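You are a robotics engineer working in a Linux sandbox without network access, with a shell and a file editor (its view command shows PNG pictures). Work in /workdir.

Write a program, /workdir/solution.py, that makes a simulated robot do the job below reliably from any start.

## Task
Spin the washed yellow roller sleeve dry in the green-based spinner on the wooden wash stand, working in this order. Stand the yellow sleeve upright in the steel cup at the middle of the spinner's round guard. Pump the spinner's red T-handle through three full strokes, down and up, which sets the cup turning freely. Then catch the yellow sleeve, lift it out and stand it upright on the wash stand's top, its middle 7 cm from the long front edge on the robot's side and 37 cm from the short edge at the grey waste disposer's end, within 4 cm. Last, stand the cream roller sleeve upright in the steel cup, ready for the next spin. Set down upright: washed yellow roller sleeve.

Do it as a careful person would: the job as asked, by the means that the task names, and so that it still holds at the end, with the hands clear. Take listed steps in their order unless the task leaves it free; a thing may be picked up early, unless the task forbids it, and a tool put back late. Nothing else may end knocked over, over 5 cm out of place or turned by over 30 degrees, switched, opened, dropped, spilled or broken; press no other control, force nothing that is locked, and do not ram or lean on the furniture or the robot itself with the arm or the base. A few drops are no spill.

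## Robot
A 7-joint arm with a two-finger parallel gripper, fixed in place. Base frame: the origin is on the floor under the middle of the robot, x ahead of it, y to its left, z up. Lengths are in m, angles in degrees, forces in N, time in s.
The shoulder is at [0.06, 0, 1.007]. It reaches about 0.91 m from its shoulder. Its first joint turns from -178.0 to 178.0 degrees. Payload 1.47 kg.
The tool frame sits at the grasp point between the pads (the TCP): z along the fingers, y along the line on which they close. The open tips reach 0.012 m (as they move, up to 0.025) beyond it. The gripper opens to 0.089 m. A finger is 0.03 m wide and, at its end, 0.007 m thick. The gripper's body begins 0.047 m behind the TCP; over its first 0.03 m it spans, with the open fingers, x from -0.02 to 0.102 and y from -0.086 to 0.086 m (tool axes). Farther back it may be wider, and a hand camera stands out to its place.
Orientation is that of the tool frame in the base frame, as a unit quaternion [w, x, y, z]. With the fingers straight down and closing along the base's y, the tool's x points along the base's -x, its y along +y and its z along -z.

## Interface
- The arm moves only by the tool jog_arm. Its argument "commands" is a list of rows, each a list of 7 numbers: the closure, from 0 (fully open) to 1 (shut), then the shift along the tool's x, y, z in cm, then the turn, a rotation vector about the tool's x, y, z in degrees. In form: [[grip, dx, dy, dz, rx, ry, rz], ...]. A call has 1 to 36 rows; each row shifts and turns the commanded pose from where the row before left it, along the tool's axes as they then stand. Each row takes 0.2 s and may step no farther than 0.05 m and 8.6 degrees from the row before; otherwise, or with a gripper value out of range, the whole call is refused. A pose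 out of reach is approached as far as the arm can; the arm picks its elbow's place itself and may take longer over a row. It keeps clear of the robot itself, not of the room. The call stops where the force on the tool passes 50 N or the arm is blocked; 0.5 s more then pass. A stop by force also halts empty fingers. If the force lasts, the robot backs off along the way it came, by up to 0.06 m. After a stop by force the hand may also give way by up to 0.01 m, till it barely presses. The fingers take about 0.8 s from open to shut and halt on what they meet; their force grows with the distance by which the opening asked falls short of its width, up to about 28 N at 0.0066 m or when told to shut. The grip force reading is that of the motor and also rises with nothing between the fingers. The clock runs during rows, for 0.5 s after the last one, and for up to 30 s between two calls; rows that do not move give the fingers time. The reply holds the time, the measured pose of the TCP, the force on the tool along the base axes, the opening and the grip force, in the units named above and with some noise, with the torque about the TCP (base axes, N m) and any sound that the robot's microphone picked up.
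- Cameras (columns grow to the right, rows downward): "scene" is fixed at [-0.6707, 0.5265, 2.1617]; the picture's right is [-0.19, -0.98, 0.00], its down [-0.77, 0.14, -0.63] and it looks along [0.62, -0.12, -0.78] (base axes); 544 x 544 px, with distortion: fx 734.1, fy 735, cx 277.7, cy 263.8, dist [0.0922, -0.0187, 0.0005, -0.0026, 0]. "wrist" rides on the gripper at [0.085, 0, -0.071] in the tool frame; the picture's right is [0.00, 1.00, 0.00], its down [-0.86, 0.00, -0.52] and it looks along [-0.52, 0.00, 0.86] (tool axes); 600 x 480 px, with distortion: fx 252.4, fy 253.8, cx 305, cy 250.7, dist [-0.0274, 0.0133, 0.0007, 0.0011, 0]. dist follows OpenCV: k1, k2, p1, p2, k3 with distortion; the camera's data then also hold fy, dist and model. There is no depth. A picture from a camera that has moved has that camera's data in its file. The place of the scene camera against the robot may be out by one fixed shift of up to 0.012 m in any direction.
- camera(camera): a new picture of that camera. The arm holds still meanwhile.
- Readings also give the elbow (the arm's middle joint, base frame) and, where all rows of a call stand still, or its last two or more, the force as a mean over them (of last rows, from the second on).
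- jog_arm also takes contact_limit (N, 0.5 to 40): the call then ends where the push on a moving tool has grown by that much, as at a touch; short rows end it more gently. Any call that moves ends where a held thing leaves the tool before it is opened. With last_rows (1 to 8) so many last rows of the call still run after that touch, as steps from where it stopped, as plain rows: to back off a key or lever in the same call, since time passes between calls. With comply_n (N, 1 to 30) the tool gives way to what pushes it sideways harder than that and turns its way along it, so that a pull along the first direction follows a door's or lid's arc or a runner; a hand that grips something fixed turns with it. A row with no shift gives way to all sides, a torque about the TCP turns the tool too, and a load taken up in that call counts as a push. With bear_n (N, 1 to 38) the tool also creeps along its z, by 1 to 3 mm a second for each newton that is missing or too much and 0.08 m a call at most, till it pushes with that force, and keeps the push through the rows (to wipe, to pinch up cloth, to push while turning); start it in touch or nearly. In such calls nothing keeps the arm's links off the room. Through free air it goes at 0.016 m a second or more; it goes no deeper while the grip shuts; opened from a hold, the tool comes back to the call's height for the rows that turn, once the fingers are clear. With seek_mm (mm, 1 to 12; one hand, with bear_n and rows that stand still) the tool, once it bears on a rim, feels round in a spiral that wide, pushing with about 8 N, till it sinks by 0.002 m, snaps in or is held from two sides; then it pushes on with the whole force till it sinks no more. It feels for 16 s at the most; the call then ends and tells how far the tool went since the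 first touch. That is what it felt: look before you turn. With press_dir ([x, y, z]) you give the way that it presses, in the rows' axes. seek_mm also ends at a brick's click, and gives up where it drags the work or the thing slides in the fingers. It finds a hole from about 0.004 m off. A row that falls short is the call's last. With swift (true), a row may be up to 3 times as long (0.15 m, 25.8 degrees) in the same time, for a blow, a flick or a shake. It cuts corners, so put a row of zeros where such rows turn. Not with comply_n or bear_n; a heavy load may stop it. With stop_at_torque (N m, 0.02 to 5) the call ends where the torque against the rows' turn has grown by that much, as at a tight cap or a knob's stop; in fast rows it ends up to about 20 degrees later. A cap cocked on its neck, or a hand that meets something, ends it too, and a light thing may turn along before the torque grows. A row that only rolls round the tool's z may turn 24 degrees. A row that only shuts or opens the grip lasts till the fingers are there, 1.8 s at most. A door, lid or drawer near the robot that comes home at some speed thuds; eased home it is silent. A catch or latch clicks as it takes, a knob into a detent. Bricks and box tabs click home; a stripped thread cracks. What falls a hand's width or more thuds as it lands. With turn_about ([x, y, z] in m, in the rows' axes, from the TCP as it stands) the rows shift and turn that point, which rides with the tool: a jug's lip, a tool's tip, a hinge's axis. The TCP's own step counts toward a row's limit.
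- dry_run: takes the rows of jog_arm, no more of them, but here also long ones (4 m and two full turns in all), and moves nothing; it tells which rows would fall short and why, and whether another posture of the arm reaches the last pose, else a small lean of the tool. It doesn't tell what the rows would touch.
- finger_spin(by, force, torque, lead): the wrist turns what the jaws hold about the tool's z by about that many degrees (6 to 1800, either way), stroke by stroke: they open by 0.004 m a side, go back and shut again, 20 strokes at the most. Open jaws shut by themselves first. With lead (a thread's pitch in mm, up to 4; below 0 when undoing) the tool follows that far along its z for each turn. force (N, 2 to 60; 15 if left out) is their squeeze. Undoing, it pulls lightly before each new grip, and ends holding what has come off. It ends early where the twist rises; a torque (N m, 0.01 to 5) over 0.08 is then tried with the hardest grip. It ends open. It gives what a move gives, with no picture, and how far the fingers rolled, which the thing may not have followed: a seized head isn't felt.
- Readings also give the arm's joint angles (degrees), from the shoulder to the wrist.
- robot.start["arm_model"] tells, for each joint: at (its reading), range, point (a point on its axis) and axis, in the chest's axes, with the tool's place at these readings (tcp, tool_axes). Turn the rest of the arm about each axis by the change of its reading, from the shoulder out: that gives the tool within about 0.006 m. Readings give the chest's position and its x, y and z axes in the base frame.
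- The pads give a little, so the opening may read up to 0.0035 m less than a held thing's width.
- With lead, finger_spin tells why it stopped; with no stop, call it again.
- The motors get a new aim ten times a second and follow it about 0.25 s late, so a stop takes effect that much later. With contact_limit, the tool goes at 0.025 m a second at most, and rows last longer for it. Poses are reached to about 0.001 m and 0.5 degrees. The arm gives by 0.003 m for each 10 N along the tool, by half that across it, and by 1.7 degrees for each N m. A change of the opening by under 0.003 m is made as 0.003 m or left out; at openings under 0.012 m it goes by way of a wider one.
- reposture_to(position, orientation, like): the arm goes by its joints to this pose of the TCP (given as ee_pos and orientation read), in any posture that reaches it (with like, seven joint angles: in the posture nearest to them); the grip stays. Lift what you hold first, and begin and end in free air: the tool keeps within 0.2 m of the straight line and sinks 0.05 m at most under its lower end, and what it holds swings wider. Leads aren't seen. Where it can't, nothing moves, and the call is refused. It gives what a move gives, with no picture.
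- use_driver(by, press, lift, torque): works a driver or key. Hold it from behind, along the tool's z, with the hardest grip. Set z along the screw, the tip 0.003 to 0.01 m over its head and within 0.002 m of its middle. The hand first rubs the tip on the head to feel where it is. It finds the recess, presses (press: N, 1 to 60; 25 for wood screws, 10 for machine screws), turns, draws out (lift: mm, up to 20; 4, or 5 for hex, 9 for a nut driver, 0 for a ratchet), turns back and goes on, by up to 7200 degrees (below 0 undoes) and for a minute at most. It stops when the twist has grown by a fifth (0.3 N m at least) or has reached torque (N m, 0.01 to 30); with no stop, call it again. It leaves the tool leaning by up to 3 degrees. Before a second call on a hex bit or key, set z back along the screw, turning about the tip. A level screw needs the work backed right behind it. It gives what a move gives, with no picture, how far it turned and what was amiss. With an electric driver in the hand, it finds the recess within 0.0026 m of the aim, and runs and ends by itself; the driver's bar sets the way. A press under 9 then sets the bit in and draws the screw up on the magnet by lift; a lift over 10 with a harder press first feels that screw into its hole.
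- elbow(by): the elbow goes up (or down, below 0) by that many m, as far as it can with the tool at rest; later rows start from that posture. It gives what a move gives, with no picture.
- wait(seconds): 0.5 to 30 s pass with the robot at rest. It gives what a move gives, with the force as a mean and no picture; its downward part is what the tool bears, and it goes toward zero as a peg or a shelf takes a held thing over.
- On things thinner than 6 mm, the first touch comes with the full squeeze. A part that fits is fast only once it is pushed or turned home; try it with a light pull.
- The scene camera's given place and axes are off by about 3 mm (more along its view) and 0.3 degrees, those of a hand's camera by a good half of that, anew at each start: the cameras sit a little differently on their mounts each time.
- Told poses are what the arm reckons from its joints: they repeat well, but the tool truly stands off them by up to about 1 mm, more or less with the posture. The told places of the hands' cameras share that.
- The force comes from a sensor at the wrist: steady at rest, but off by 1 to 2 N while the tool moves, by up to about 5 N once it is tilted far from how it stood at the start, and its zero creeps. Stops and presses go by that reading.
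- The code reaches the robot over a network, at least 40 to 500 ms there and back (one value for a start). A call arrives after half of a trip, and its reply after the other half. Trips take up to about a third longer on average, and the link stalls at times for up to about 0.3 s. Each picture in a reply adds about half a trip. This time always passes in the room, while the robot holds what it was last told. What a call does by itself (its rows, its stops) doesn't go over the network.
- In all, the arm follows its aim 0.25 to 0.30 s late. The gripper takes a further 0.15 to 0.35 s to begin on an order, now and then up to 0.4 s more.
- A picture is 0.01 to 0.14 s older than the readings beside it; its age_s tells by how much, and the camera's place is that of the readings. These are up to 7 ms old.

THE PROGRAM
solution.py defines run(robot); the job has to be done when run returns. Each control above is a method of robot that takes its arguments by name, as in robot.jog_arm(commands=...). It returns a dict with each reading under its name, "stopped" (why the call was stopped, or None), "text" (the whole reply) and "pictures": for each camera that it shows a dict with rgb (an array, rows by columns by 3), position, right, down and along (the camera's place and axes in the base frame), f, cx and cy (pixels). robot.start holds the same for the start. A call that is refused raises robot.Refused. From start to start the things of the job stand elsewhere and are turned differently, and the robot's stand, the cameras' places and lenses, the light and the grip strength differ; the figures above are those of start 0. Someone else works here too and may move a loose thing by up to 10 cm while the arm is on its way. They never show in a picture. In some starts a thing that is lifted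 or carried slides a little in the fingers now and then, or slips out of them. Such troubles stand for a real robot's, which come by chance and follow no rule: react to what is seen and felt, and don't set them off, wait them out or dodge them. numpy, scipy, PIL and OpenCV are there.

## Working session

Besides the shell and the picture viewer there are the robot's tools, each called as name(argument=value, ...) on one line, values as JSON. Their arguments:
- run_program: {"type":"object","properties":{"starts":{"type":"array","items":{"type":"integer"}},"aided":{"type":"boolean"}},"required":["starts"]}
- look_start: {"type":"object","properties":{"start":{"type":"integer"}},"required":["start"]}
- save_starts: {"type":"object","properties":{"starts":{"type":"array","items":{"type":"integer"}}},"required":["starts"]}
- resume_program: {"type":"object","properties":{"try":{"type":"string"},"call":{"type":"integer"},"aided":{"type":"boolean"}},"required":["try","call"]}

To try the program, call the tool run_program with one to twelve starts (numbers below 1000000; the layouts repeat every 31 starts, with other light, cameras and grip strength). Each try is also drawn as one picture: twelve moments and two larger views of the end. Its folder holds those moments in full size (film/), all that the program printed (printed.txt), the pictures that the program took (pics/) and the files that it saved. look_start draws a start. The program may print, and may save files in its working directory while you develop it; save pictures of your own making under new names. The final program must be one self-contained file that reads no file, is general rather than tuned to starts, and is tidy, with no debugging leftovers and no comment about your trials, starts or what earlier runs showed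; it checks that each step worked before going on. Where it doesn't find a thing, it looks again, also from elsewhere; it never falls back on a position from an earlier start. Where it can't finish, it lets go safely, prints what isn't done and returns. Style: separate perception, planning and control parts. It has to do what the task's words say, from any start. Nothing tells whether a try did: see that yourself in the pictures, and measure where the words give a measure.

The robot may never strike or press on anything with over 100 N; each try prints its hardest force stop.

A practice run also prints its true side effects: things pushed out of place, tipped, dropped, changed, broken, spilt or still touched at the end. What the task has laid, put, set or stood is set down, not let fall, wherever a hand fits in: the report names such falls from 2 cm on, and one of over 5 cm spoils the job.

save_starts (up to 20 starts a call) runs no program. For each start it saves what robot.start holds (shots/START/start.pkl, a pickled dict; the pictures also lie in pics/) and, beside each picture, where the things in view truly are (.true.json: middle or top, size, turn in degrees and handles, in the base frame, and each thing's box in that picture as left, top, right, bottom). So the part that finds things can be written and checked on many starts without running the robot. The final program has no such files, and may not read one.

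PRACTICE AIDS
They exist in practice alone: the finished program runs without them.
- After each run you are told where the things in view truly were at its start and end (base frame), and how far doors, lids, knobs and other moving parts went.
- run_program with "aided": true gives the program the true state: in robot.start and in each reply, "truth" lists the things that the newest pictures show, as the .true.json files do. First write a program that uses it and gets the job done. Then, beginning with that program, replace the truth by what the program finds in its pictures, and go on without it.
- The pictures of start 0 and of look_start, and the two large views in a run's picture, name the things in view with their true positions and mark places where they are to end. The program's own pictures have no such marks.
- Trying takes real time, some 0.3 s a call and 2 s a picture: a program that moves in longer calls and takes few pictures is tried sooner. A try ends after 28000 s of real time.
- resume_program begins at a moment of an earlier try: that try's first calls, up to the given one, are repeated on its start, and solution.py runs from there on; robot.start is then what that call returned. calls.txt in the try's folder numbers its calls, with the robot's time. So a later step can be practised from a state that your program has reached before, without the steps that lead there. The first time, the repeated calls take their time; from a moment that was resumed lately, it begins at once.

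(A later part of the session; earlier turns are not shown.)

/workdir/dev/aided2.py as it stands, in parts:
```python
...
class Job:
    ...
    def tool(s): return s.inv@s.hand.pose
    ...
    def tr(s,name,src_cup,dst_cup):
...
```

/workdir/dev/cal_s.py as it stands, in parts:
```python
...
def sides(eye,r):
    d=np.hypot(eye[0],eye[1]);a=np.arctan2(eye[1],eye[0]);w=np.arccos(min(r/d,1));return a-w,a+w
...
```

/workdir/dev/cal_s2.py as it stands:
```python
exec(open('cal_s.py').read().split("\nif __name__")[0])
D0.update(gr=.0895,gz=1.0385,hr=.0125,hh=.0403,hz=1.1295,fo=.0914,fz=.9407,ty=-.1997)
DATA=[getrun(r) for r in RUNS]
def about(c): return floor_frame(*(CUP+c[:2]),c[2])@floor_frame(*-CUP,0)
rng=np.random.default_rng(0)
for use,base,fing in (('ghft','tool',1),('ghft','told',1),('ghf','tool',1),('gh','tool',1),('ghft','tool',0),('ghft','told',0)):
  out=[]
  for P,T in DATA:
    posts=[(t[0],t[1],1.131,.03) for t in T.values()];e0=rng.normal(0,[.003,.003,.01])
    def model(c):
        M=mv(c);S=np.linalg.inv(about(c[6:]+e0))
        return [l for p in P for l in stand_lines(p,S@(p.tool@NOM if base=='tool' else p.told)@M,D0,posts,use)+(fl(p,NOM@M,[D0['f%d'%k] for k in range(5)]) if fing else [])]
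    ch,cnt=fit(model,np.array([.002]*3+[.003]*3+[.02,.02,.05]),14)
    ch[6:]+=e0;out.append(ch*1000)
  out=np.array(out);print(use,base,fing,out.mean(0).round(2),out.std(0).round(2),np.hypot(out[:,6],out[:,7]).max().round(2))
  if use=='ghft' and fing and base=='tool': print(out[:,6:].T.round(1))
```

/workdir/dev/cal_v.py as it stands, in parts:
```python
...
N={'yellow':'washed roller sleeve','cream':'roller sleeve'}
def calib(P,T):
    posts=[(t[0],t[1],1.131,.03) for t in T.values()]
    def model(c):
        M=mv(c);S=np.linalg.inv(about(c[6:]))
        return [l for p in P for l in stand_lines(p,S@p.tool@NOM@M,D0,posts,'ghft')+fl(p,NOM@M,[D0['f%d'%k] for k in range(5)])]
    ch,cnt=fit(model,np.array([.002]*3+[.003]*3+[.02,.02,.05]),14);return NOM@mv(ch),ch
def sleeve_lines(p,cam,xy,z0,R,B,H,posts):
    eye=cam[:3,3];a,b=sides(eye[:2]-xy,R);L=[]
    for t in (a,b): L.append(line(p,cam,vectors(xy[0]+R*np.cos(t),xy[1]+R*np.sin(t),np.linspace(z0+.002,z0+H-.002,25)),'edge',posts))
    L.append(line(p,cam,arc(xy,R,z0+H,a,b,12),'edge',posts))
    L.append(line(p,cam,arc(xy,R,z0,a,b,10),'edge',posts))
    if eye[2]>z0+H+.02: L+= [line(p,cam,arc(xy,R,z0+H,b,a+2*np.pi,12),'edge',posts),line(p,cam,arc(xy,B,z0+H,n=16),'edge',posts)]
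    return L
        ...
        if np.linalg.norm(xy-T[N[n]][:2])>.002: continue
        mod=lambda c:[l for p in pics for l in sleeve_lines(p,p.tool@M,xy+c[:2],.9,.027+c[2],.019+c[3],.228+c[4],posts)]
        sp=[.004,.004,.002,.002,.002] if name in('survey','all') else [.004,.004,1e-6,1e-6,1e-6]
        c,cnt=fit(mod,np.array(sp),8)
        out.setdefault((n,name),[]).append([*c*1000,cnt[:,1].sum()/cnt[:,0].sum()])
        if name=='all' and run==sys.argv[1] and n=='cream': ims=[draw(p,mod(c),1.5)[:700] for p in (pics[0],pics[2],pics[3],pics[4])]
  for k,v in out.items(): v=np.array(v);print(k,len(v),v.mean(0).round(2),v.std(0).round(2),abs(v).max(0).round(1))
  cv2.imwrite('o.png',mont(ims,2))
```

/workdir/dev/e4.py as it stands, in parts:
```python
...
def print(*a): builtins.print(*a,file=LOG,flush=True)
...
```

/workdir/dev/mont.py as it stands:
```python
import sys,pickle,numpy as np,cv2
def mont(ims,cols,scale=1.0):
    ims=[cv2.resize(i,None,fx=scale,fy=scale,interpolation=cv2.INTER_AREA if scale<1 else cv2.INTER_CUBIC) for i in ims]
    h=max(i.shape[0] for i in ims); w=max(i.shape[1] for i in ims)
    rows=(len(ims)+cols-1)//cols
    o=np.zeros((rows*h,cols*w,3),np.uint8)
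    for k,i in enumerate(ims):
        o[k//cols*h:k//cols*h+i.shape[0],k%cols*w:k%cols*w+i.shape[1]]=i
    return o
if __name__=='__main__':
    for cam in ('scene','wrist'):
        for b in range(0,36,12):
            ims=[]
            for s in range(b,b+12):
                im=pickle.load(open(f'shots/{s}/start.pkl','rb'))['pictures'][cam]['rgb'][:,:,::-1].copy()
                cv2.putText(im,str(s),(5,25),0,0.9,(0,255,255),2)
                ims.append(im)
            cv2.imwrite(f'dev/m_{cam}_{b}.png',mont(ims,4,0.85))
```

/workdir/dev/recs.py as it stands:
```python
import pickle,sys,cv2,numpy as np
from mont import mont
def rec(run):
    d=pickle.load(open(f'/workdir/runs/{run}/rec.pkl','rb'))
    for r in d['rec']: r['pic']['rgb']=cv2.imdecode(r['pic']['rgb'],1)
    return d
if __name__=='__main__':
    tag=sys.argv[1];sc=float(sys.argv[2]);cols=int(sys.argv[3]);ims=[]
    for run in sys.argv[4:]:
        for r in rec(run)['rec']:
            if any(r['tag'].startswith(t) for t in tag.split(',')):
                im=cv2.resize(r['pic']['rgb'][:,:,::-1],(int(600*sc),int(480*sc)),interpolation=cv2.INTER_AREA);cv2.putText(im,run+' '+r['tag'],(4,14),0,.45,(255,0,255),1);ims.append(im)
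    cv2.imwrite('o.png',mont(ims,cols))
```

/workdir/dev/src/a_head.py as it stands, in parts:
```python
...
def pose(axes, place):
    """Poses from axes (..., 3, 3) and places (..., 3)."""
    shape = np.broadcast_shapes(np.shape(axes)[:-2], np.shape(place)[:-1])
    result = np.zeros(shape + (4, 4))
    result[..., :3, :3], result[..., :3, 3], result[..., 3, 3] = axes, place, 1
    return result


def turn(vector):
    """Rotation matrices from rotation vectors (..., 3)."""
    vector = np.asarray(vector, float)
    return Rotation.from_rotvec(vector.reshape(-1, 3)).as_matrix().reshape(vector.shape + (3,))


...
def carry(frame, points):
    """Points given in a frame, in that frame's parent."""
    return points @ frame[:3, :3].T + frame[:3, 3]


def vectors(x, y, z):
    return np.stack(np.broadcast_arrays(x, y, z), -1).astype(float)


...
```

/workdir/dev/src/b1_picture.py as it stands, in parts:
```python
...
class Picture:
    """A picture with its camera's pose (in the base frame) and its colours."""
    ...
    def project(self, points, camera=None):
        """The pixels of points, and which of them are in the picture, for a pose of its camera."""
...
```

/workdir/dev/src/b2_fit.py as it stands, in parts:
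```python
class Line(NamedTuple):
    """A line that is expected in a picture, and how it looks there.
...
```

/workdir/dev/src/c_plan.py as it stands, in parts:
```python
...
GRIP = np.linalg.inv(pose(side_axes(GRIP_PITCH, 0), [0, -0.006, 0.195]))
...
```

View /workdir/dev/o.png

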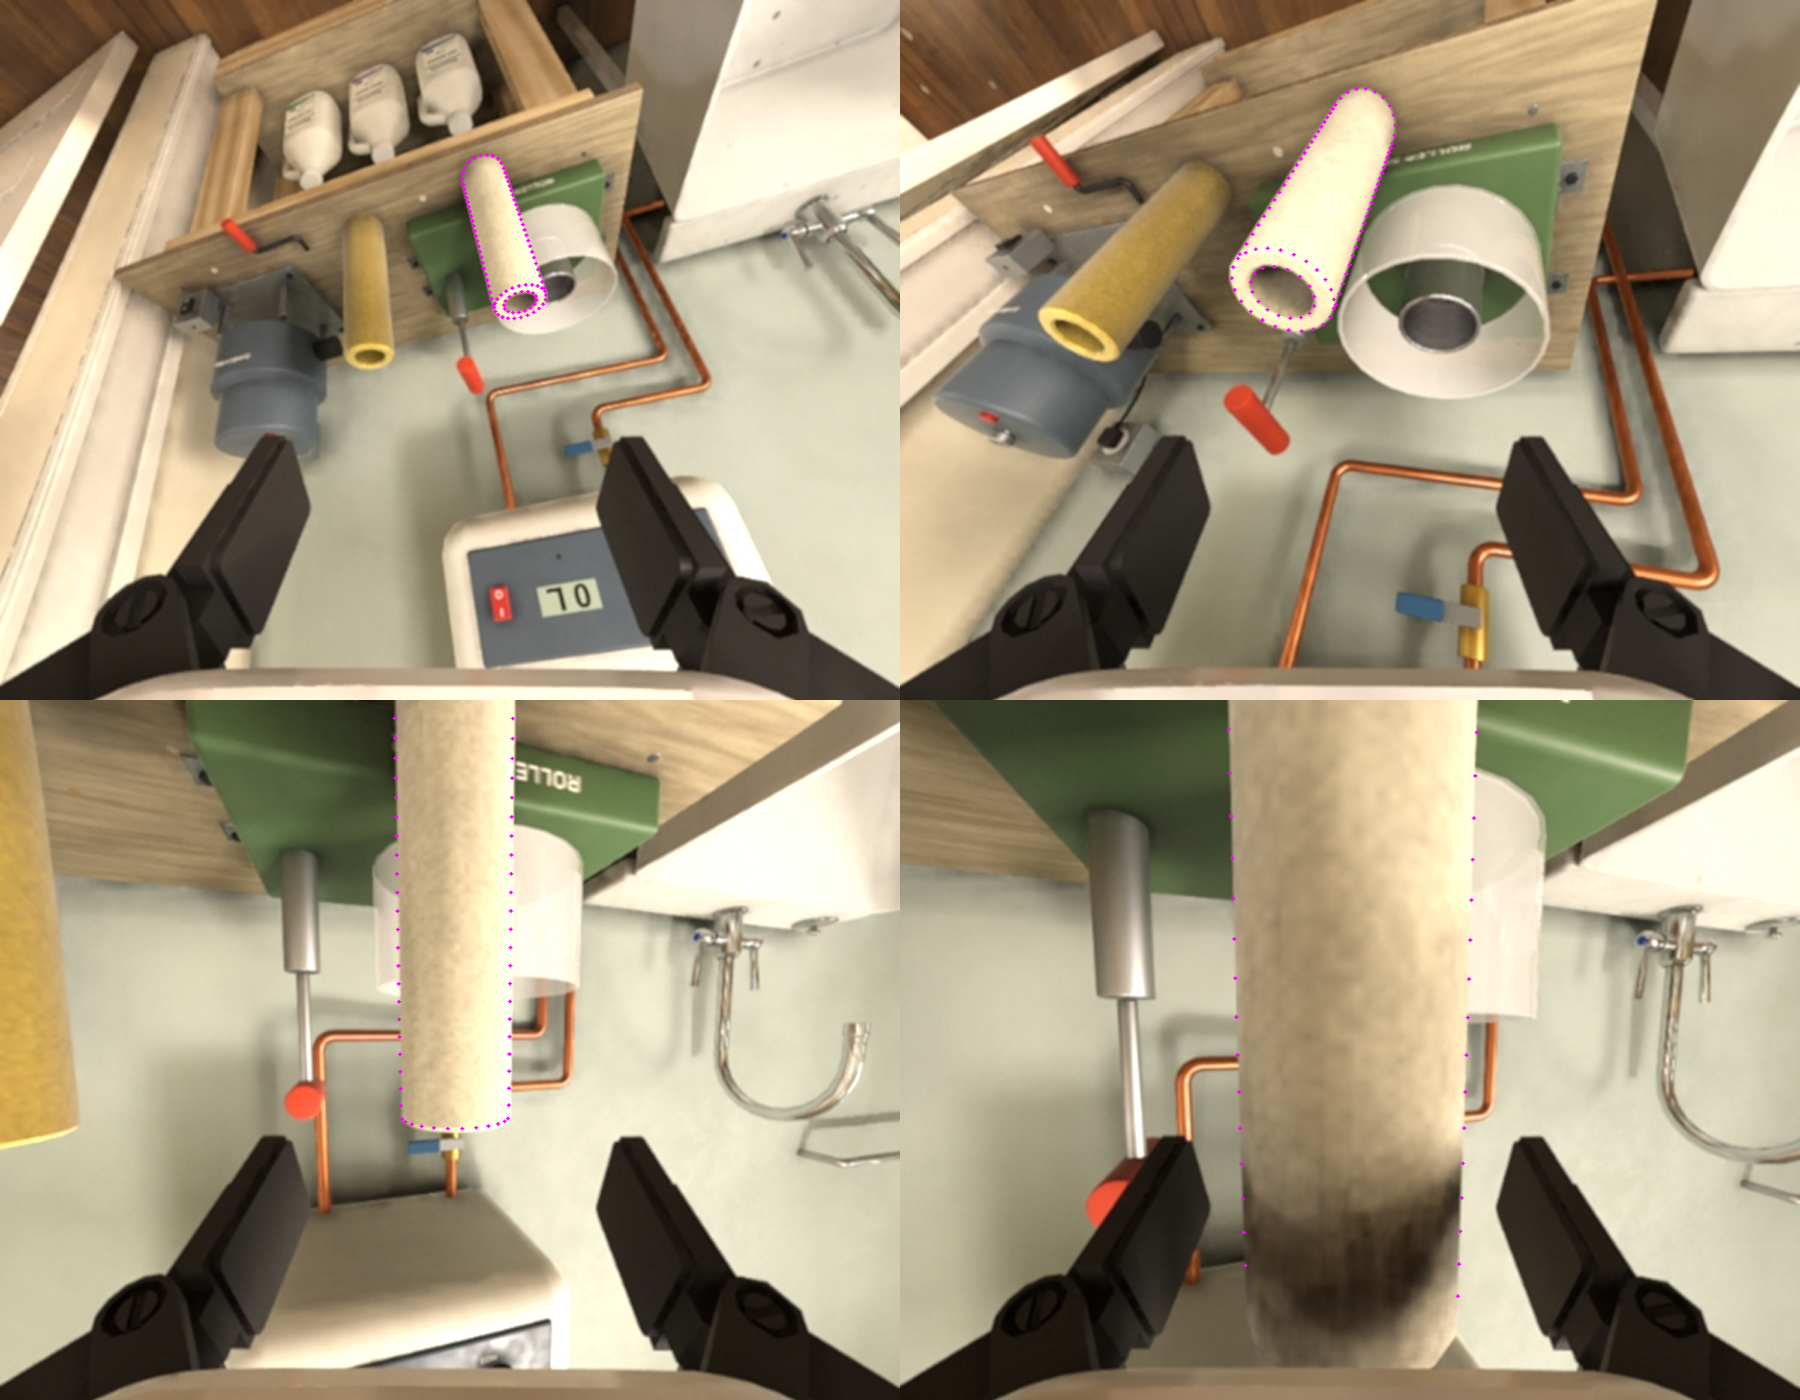

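```bash
cd /workdir/dev; python - <<'E'
s=open('cal_v.py').read()
s=s.replace(".027+c[2],.019+c[3],.228+c[4]",".030+c[2],.0188+c[3],.2258+c[4]").replace("arc(xy,B,z0+H,n=16)","arc(xy,B,z0+H+.001,n=16)")
s=s.replace("out.setdefault((n,name),[]).append([*c*1000,","ah=Q[1].tool[:2,2]/np.linalg.norm(Q[1].tool[:2,2]);c[:2]=[c[:2]@[ah[1],-ah[0]],c[:2]@ah]\n        out.setdefault((n,name),[]).append([*c*1000,")
s=s.replace("sp=[.004,.004,.002,.002,.002] if name in('survey','all')","sp=[.004,.004,.0003,1e-6,1e-6] if name in('survey','all')")
s=s.replace("  cv2.imwrite('o.png',mont(ims,2))","  for k in ('survey','before','at','all'): print(k,np.array(out['yellow',k]+out['cream',k])[:,1].round(1))")
open('cal_v.py','w').write(s)
E
export OMP_NUM_THREADS=1 OPENBLAS_NUM_THREADS=1; time python cal_v.py x
```

```text
('yellow', 'survey') 18 [-0.59  0.48  0.16  0.   -0.    0.89] [0.46 0.65 0.11 0.   0.   0.04] [1.7 2.  0.4 0.  0.  1. ]
('yellow', 'before') 18 [ 0.09 -0.03  0.    0.   -0.    0.96] [0.35 1.37 0.   0.   0.   0.04] [0.8 3.6 0.  0.  0.  1. ]
('yellow', 'at') 18 [ 0.15  0.09 -0.    0.   -0.    0.97] [0.5  0.48 0.   0.   0.   0.03] [1.2 1.4 0.  0.  0.  1. ]
('yellow', 'both') 18 [ 0.12  0.17  0.    0.   -0.    0.95] [0.46 0.48 0.   0.   0.   0.04] [1.2 1.6 0.  0.  0.  1. ]
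('yellow', 'all') 18 [-0.03  0.65  0.13  0.   -0.    0.87] [0.46 0.78 0.17 0.   0.   0.04] [1.1 2.6 0.5 0.  0.  0.9]
('cream', 'survey') 16 [ 0.19  0.23 -0.21 -0.   -0.    0.86] [0.53 0.63 0.14 0.   0.   0.05] [1.2 1.4 0.4 0.  0.  0.9]
('cream', 'before') 16 [-0.22  2.09 -0.    0.    0.    0.93] [0.35 0.97 0.   0.   0.   0.08] [0.7 4.  0.  0.  0.  1. ]
('cream', 'at') 16 [-0.06  1.95 -0.    0.   -0.    0.97] [0.44 0.39 0.   0.   0.   0.03] [0.9 2.6 0.  0.  0.  1. ]
('cream', 'both') 16 [-0.1   1.98 -0.    0.   -0.    0.92] [0.39 0.43 0.   0.   0.   0.1 ] [0.8 2.9 0.  0.  0.  1. ]
('cream', 'all') 16 [-0.06  0.36 -0.3  -0.   -0.    0.85] [0.36 0.6  0.12 0.   0.   0.06] [0.6 1.9 0.5 0.  0.  0.9]
survey [ 1.   0.5  0.6  0.  -0.5  0.7  0.9 -0.3  0.7  1.  -0.1  0.2  1.5  0.4  2.   0.5 -0.5 -0.1 -1.2  0.5  0.3  0.5  0.8 -0.7  0.8  0.5  0.5  0.5 -0.3  0.4  1.4  0.6 -0.7  0.1]
before [ 1.3  0.2 -2.6  1.7  0.8 -1.   3.6 -0.9  0.6 -0.6 -1.3  0.3 -1.  -1.1 -0.9  1.  -0.5 -0.5  1.1  2.6  4.   1.1  1.5  1.6  2.   0.8  2.7  2.6  3.2  2.1  4.   1.1  1.5  1.6]
at [-0.8 -0.3  0.3  0.3  0.5  0.4  1.4 -0.1 -0.1  0.5 -0.5 -0.3  0.2 -0.2  0.4  0.3  0.  -0.3  1.5  1.7  2.6  2.2  1.9  1.1  2.   1.8  2.6  2.   1.9  2.   2.4  2.   1.5  2.1]
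all [ 0.4  1.2  0.8  0.3 -0.4  0.7  1.  -0.2  0.8  1.2  0.2  0.5  2.6  0.4  2.1  0.8 -0.4 -0.3  0.7  0.4 -0.   0.6  0.9 -0.7  0.3  0.4  0.5  0.4 -0.3  0.6  1.9  0.6 -0.7  0.1]
real	0m23.973s
user	0m23.438s
sys	0m0.524s
```

```bash
cd /workdir/dev; cat > cal_h.py <<'E'
exec(open('cal_v.py').read().split("\nif __name__")[0])
exec(open('src/c_plan.py').read())
RAD={'yellow':.030,'cream':.0294}
def held_pose(H0,c):
    # c: pitch, roll, side, slide, depth  (about the grip point, sleeve axes: x side, y ahead, z up)
    G=pose(np.eye(3),[0,0,.195]);return H0@G@pose(turn([c[0],c[1],0]),[c[2],c[4],c[3]])@np.linalg.inv(G)
def held_lines(p,M,H,R,sq,top=True):
    S=H@np.diag([sq,1,1,1]);eye=carry(np.linalg.inv(S),M[:3,3]);a,b=sides(eye[:2],R);L=[]
    for t in (a,b):
        P=carry(S,vectors(R*np.cos(t),R*np.sin(t),np.linspace(.05,.19,36)));px,vis=p.project(P,M);L.append(Line(p,px,vis&(px[:,1]<268),'edge'))
    if top:
        px,vis=p.project(carry(S,arc((0,0),R,.2258,a,b,14)),M);L.append(Line(p,px,vis,'edge'))
    return L
if __name__=='__main__':
  for run,(P,T) in zip(RUNS,DATA):
    if len(sys.argv)>1 and run not in sys.argv: continue
    M,ch=calib(P,T);d=rec(run);print(run)
    for r in d['rec']:
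        t=r['tag'].split()
        if t[0]=='gripped': n=t[1];c=np.zeros(6);ref=None
        elif not(t[0] in('carry','seated','left','left2') and r['cam']=='wrist'): continue
        p=Picture(r['pic']);tr=r['truth'].get(N[n])
        if tr is None or r['gap']>.05 or r['gap']<.03: continue
        sq=r['gap']/2/RAD[n]
        mod=lambda x:held_lines(p,M,held_pose(GRIP,c+x),RAD[n],sq*(1+(c+x)[5]),False)
        x,cnt=fit(mod,np.array([.05,.01,.001,1e-6,1e-6,.03]),12);c=c+x
        e=carry(np.linalg.inv(r['tool']@GRIP),np.array(tr['centre']))-[0,0,.114]
        if ref is None: ref=e.copy();c0=c.copy()
        print('  %-15s gap %.4f pitch %5.2f roll %5.2f side %4.1f sq %5.3f found %s | dpitch %5.2f true %5.2f tilt %s de %s'%(r['tag'],r['gap'],*np.degrees(c[:2]),c[2]*1000,c[5],cnt[:,1],np.degrees(c[0]-c0[0]),np.degrees((e-ref)[1]/(.081-e[2]+ref[2])),tr.get('tilt'),((e-ref)*1000).round(1)))
E
export OMP_NUM_THREADS=1 OPENBLAS_NUM_THREADS=1; time python cal_h.py 013_start5 015_start15 015_start11 014_start8 015_start9
```

```text
013_start5
  gripped yellow  gap 0.0428 pitch -1.27 roll -0.41 side  0.3 sq 0.072 found [22 21] | dpitch  0.00 true  0.00 tilt 0 de [0. 0. 0.]
  carry yellow    gap 0.0428 pitch -0.16 roll -0.39 side  0.1 sq 0.086 found [23 23] | dpitch  1.12 true  0.56 tilt 0 de [-0.9  0.8 -0.1]
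  carry yellow    gap 0.0428 pitch  0.20 roll -0.29 side  0.2 sq 0.091 found [23 23] | dpitch  1.47 true  0.55 tilt 1 de [-0.1  0.8 -0.5]
  carry yellow    gap 0.0428 pitch  0.20 roll -0.30 side  0.2 sq 0.091 found [23 23] | dpitch  1.47 true  0.69 tilt 0 de [-0.8  1.   0.7]
  carry yellow    gap 0.0428 pitch  0.28 roll -0.32 side  0.2 sq 0.093 found [22 23] | dpitch  1.55 true  0.82 tilt 0 de [-0.5  1.2 -0.4]
  seated yellow   gap 0.0428 pitch -0.17 roll -0.25 side  0.2 sq 0.092 found [23 23] | dpitch  1.11 true  0.75 tilt 0 de [-0.1  1.   0.5]
  gripped yellow  gap 0.0428 pitch -1.50 roll  0.16 side  0.2 sq 0.075 found [22 21] | dpitch  0.00 true  0.00 tilt 0 de [0. 0. 0.]
  carry yellow    gap 0.0428 pitch -0.20 roll  0.12 side  0.2 sq 0.094 found [23 23] | dpitch  1.30 true  0.17 tilt 0 de [ 1.6  0.2 -0.4]
  carry yellow    gap 0.0428 pitch -0.08 roll  0.18 side  0.3 sq 0.097 found [23 23] | dpitch  1.43 true  0.25 tilt 0 de [0.6 0.4 0.1]
  carry yellow    gap 0.0428 pitch -0.05 roll  0.18 side  0.3 sq 0.099 found [23 23] | dpitch  1.46 true -0.06 tilt 1 de [ 1.  -0.1  0.1]
  carry yellow    gap 0.0428 pitch  0.11 roll  0.09 side  0.1 sq 0.100 found [23 23] | dpitch  1.61 true -0.14 tilt 0 de [ 0.8 -0.2 -0.1]
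  seated yellow   gap 0.0424 pitch -0.88 roll  0.17 side  0.1 sq 0.132 found [22 22] | dpitch  0.62 true  0.18 tilt 1 de [ 0.6  0.3 -1.3]
  gripped cream   gap 0.0432 pitch -0.38 roll  0.17 side  0.2 sq -0.001 found [23 23] | dpitch  0.00 true  0.00 tilt 0 de [0. 0. 0.]
  carry cream     gap 0.0432 pitch -0.36 roll  0.07 side  0.1 sq -0.004 found [23 23] | dpitch  0.01 true  0.59 tilt 1 de [ 0.2  0.8 -0.4]
  carry cream     gap 0.0432 pitch -0.41 roll  0.00 side  0.2 sq -0.002 found [23 23] | dpitch -0.04 true  0.09 tilt 1 de [0.8 0.1 0.1]
  carry cream     gap 0.0432 pitch -0.52 roll -0.09 side  0.5 sq 0.006 found [23 23] | dpitch -0.14 true  0.11 tilt 1 de [ 1.3  0.2 -0.5]
  carry cream     gap 0.0432 pitch -0.45 roll -0.10 side  0.5 sq 0.006 found [23 23] | dpitch -0.07 true  0.05 tilt 1 de [ 1.4  0.1 -0.5]
  seated cream    gap 0.0432 pitch -0.74 roll -0.12 side  0.5 sq 0.005 found [23 22] | dpitch -0.36 true -0.09 tilt 1 de [ 1.4 -0.1 -0.2]
014_start8
  gripped yellow  gap 0.0500 pitch -0.52 roll  0.14 side  0.2 sq 0.025 found [22 22] | dpitch  0.00 true  0.00 tilt 0 de [0. 0. 0.]
  carry yellow    gap 0.0429 pitch -1.62 roll  0.17 side  0.2 sq 0.101 found [22 21] | dpitch -1.10 true -0.40 tilt 0 de [ 0.3 -0.6 -0.7]
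  left            gap 0.0429 pitch  0.99 roll  0.05 side -0.1 sq 0.137 found [23 23] | dpitch  1.51 true  1.11 tilt 1 de [ 0.7  1.7 -5.2]
  left2           gap 0.0429 pitch  1.50 roll  0.04 side -0.2 sq 0.145 found [23 23] | dpitch  2.02 true  1.20 tilt 1 de [-0.2  1.8 -6.4]
  carry yellow    gap 0.0429 pitch  1.65 roll  0.08 side -0.1 sq 0.148 found [23 23] | dpitch  2.16 true  1.37 tilt 2 de [ 0.2  2.1 -6.8]
  seated yellow   gap 0.0429 pitch  0.97 roll  0.08 side -0.1 sq 0.144 found [23 23] | dpitch  1.49 true  0.47 tilt 1 de [ 0.3  0.7 -3.5]
  gripped yellow  gap 0.0437 pitch -0.89 roll -0.00 side -0.0 sq -0.012 found [21 21] | dpitch  0.00 true  0.00 tilt 1 de [0. 0. 0.]
  carry yellow    gap 0.0437 pitch -0.67 roll -0.02 side -0.1 sq -0.010 found [22 22] | dpitch  0.22 true  0.08 tilt 1 de [-0.2  0.1  0.3]
  carry yellow    gap 0.0437 pitch -1.16 roll -0.06 side -0.1 sq -0.017 found [22 22] | dpitch -0.28 true -0.30 tilt 1 de [-0.2 -0.4  0.1]
  seated yellow   gap 0.0437 pitch -1.27 roll -0.09 side  0.0 sq -0.016 found [22 22] | dpitch -0.39 true -0.50 tilt 1 de [ 0.3 -0.7  0.1]
  gripped cream   gap 0.0433 pitch -1.20 roll  0.22 side  0.1 sq 0.033 found [22 22] | dpitch  0.00 true  0.00 tilt 0 de [0. 0. 0.]
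  carry cream     gap 0.0433 pitch -0.40 roll  0.33 side  0.2 sq 0.045 found [22 22] | dpitch  0.81 true -0.17 tilt 1 de [-0.7 -0.2  0.4]
  left            gap 0.0433 pitch -0.77 roll  0.27 side  0.3 sq 0.074 found [22 22] | dpitch  0.44 true -0.15 tilt 0 de [-0.1 -0.2 -1.3]
  left2           gap 0.0433 pitch -0.48 roll  0.26 side  0.3 sq 0.073 found [22 22] | dpitch  0.72 true -0.17 tilt 0 de [-0.1 -0.3 -1.3]
  carry cream     gap 0.0433 pitch -0.46 roll  0.24 side  0.3 sq 0.073 found [22 22] | dpitch  0.74 true  0.01 tilt 0 de [ 0.3  0.  -1.9]
  seated cream    gap 0.0429 pitch -0.72 roll  0.14 side  0.3 sq 0.112 found [22 22] | dpitch  0.49 true -0.43 tilt 0 de [-0.5 -0.6  0.1]
015_start11
  gripped yellow  gap 0.0429 pitch -1.13 roll -0.24 side  0.2 sq 0.096 found [21 21] | dpitch  0.00 true  0.00 tilt 0 de [0. 0. 0.]
  carry yellow    gap 0.0429 pitch  0.23 roll -0.18 side -0.3 sq 0.114 found [22 20] | dpitch  1.36 true  0.65 tilt 0 de [-0.2  0.9  0. ]
  carry yellow    gap 0.0429 pitch  0.26 roll -0.18 side -0.1 sq 0.118 found [21 21] | dpitch  1.40 true  0.25 tilt 0 de [-0.4  0.4  0.2]
  seated yellow   gap 0.0429 pitch -0.02 roll -0.12 side -0.1 sq 0.125 found [21 21] | dpitch  1.11 true  0.88 tilt 0 de [-0.4  1.2  0.2]
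  gripped yellow  gap 0.0432 pitch -1.59 roll  0.22 side  0.1 sq 0.105 found [20 19] | dpitch  0.00 true  0.00 tilt 0 de [0. 0. 0.]
  carry yellow    gap 0.0429 pitch -0.30 roll  0.17 side -0.1 sq 0.131 found [24 16] | dpitch  1.29 true -0.31 tilt 0 de [-0.3 -0.4  0.1]
  carry yellow    gap 0.0429 pitch -0.45 roll  0.28 side  0.2 sq 0.132 found [21 21] | dpitch  1.14 true -0.05 tilt 0 de [-0.9 -0.1 -0.3]
  seated yellow   gap 0.0432 pitch -0.17 roll  0.33 side  0.3 sq 0.137 found [21 21] | dpitch  1.42 true  0.03 tilt 0 de [0.2 0.  1.8]
  gripped cream   gap 0.0435 pitch -0.78 roll  0.22 side  0.4 sq 0.011 found [21 21] | dpitch  0.00 true  0.00 tilt 0 de [0. 0. 0.]
  carry cream     gap 0.0432 pitch -0.69 roll  0.34 side  0.5 sq 0.028 found [21 21] | dpitch  0.09 true -0.66 tilt 1 de [-0.3 -0.9 -0.6]
  carry cream     gap 0.0432 pitch -0.60 roll  0.31 side  0.6 sq 0.027 found [21 21] | dpitch  0.18 true -0.87 tilt 1 de [ 0.4 -1.2 -0.3]
  seated cream    gap 0.0432 pitch -0.64 roll  0.13 side  0.4 sq 0.045 found [21 21] | dpitch  0.13 true -1.19 tilt 0 de [-0.4 -1.7  1.2]
015_start15
  gripped yellow  gap 0.0428 pitch -3.64 roll  0.72 side  0.9 sq 0.072 found [14 20] | dpitch  0.00 true  0.00 tilt 0 de [0. 0. 0.]
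  carry yellow    gap 0.0428 pitch -2.95 roll  0.76 side  1.0 sq 0.081 found [18 21] | dpitch  0.69 true  0.29 tilt 1 de [-1.   0.4  0.1]
  carry yellow    gap 0.0428 pitch  0.34 roll  0.37 side  0.2 sq 0.136 found [22 21] | dpitch  3.98 true  2.39 tilt 1 de [-0.3  3.5 -3.8]
  seated yellow   gap 0.0428 pitch  0.31 roll  0.17 side -0.2 sq 0.146 found [21 22] | dpitch  3.95 true  1.50 tilt 1 de [-0.1  2.2 -1.3]
  gripped yellow  gap 0.0436 pitch -1.00 roll  0.09 side -0.3 sq 0.023 found [21 21] | dpitch  0.00 true  0.00 tilt 0 de [0. 0. 0.]
  carry yellow    gap 0.0432 pitch -0.77 roll  0.19 side -0.2 sq 0.031 found [22 22] | dpitch  0.23 true  0.37 tilt 1 de [-0.   0.5  0.8]
  carry yellow    gap 0.0432 pitch -0.40 roll  0.26 side -0.1 sq 0.037 found [21 22] | dpitch  0.60 true  0.76 tilt 0 de [-0.8  1.1 -0.1]
  seated yellow   gap 0.0432 pitch -0.67 roll  0.26 side -0.1 sq 0.038 found [22 21] | dpitch  0.33 true  0.10 tilt 0 de [-0.3  0.1  0.4]
  gripped cream   gap 0.0428 pitch -1.44 roll  0.36 side -0.1 sq 0.093 found [21 21] | dpitch  0.00 true  0.00 tilt 0 de [0. 0. 0.]
  carry cream     gap 0.0424 pitch -0.60 roll  0.40 side -0.1 sq 0.116 found [22 22] | dpitch  0.84 true -0.35 tilt 1 de [-0.6 -0.5  0.1]
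  carry cream     gap 0.0424 pitch  3.14 roll  0.13 side -0.1 sq 0.139 found [21 23] | dpitch  4.58 true  2.63 tilt 3 de [  0.8   4.2 -11.1]
015_start9
  gripped yellow  gap 0.0432 pitch -1.46 roll -0.09 side -0.0 sq 0.091 found [22 20] | dpitch  0.00 true  0.00 tilt 0 de [0. 0. 0.]
  carry yellow    gap 0.0432 pitch -0.26 roll  0.03 side -0.0 sq 0.109 found [23 23] | dpitch  1.20 true  0.22 tilt 0 de [0.6 0.3 0.3]
  carry yellow    gap 0.0432 pitch  0.16 roll -0.17 side -0.0 sq 0.125 found [23 22] | dpitch  1.63 true  0.37 tilt 1 de [0.7 0.5 0.9]
  seated yellow   gap 0.0432 pitch -0.50 roll -0.13 side  0.0 sq 0.130 found [23 23] | dpitch  0.96 true  0.35 tilt 0 de [0.2 0.5 2.1]
  gripped yellow  gap 0.0439 pitch -0.79 roll  0.01 side  0.1 sq -0.002 found [22 22] | dpitch  0.00 true  0.00 tilt 1 de [0. 0. 0.]
  carry yellow    gap 0.0439 pitch -0.39 roll  0.01 side  0.1 sq 0.003 found [21 22] | dpitch  0.40 true  0.14 tilt 1 de [ 0.2  0.2 -0.3]
  carry yellow    gap 0.0439 pitch -1.75 roll  0.10 side  0.4 sq -0.019 found [22 21] | dpitch -0.97 true  0.27 tilt 1 de [-0.1  0.4  0.5]
  seated yellow   gap 0.0439 pitch -0.86 roll -0.02 side  0.1 sq -0.003 found [21 23] | dpitch -0.07 true  0.41 tilt 1 de [-0.   0.6 -0.2]
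  gripped cream   gap 0.0436 pitch -0.45 roll  0.07 side  0.1 sq -0.027 found [23 23] | dpitch  0.00 true  0.00 tilt 1 de [0. 0. 0.]
  carry cream     gap 0.0436 pitch -0.36 roll  0.09 side  0.2 sq -0.031 found [23 23] | dpitch  0.08 true  0.34 tilt 0 de [ 0.4  0.5 -0.4]
  carry cream     gap 0.0436 pitch -0.14 roll  0.09 side  0.2 sq -0.027 found [23 23] | dpitch  0.30 true  0.38 tilt 0 de [ 0.6  0.5 -0.1]
  seated cream    gap 0.0436 pitch -0.06 roll  0.17 side  0.1 sq -0.026 found [23 23] | dpitch  0.38 true  0.21 tilt 1 de [-0.1  0.3  0.4]
real	0m7.605s
user	0m7.110s
sys	0m0.484s
```

```bash
cd /workdir/dev; python - <<'E'
import cv2,numpy as np
from mont import mont
from recs import rec
ims=[]
for run,n,k in (('013_start5','yellow',3),('015_start11','yellow',2),('015_start15','cream',3)):
    R=[r for r in rec(run)['rec'] if r['tag'].endswith(n) and r['cam']=='wrist' and r['tag'].split()[0] in('gripped','carry')][:k]
    for r in R:
        im=r['pic']['rgb'][:460,225:385,::-1];im=(255*(im/255.)**0.6).astype(np.uint8);im=cv2.resize(im,None,fx=1.5,fy=1.5,interpolation=cv2.INTER_CUBIC);cv2.putText(im,run[4:]+' '+r['tag'],(4,14),0,.45,(255,0,255),1)
        g=np.log(r['pic']['rgb'][:460,225:385].astype(np.float32).mean(2)+4);h=cv2.GaussianBlur(g,(0,0),1.2)-cv2.GaussianBlur(g,(0,0),6)
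        h=cv2.resize(np.clip(128+h*2500,0,255).astype(np.uint8),None,fx=1.5,fy=1.5,interpolation=cv2.INTER_CUBIC)
        ims.append(np.vstack([im,cv2.cvtColor(h,cv2.COLOR_GRAY2BGR)[:450]]))
cv2.imwrite('o.png',mont(ims,8))
E
```

```text
(no output)
```

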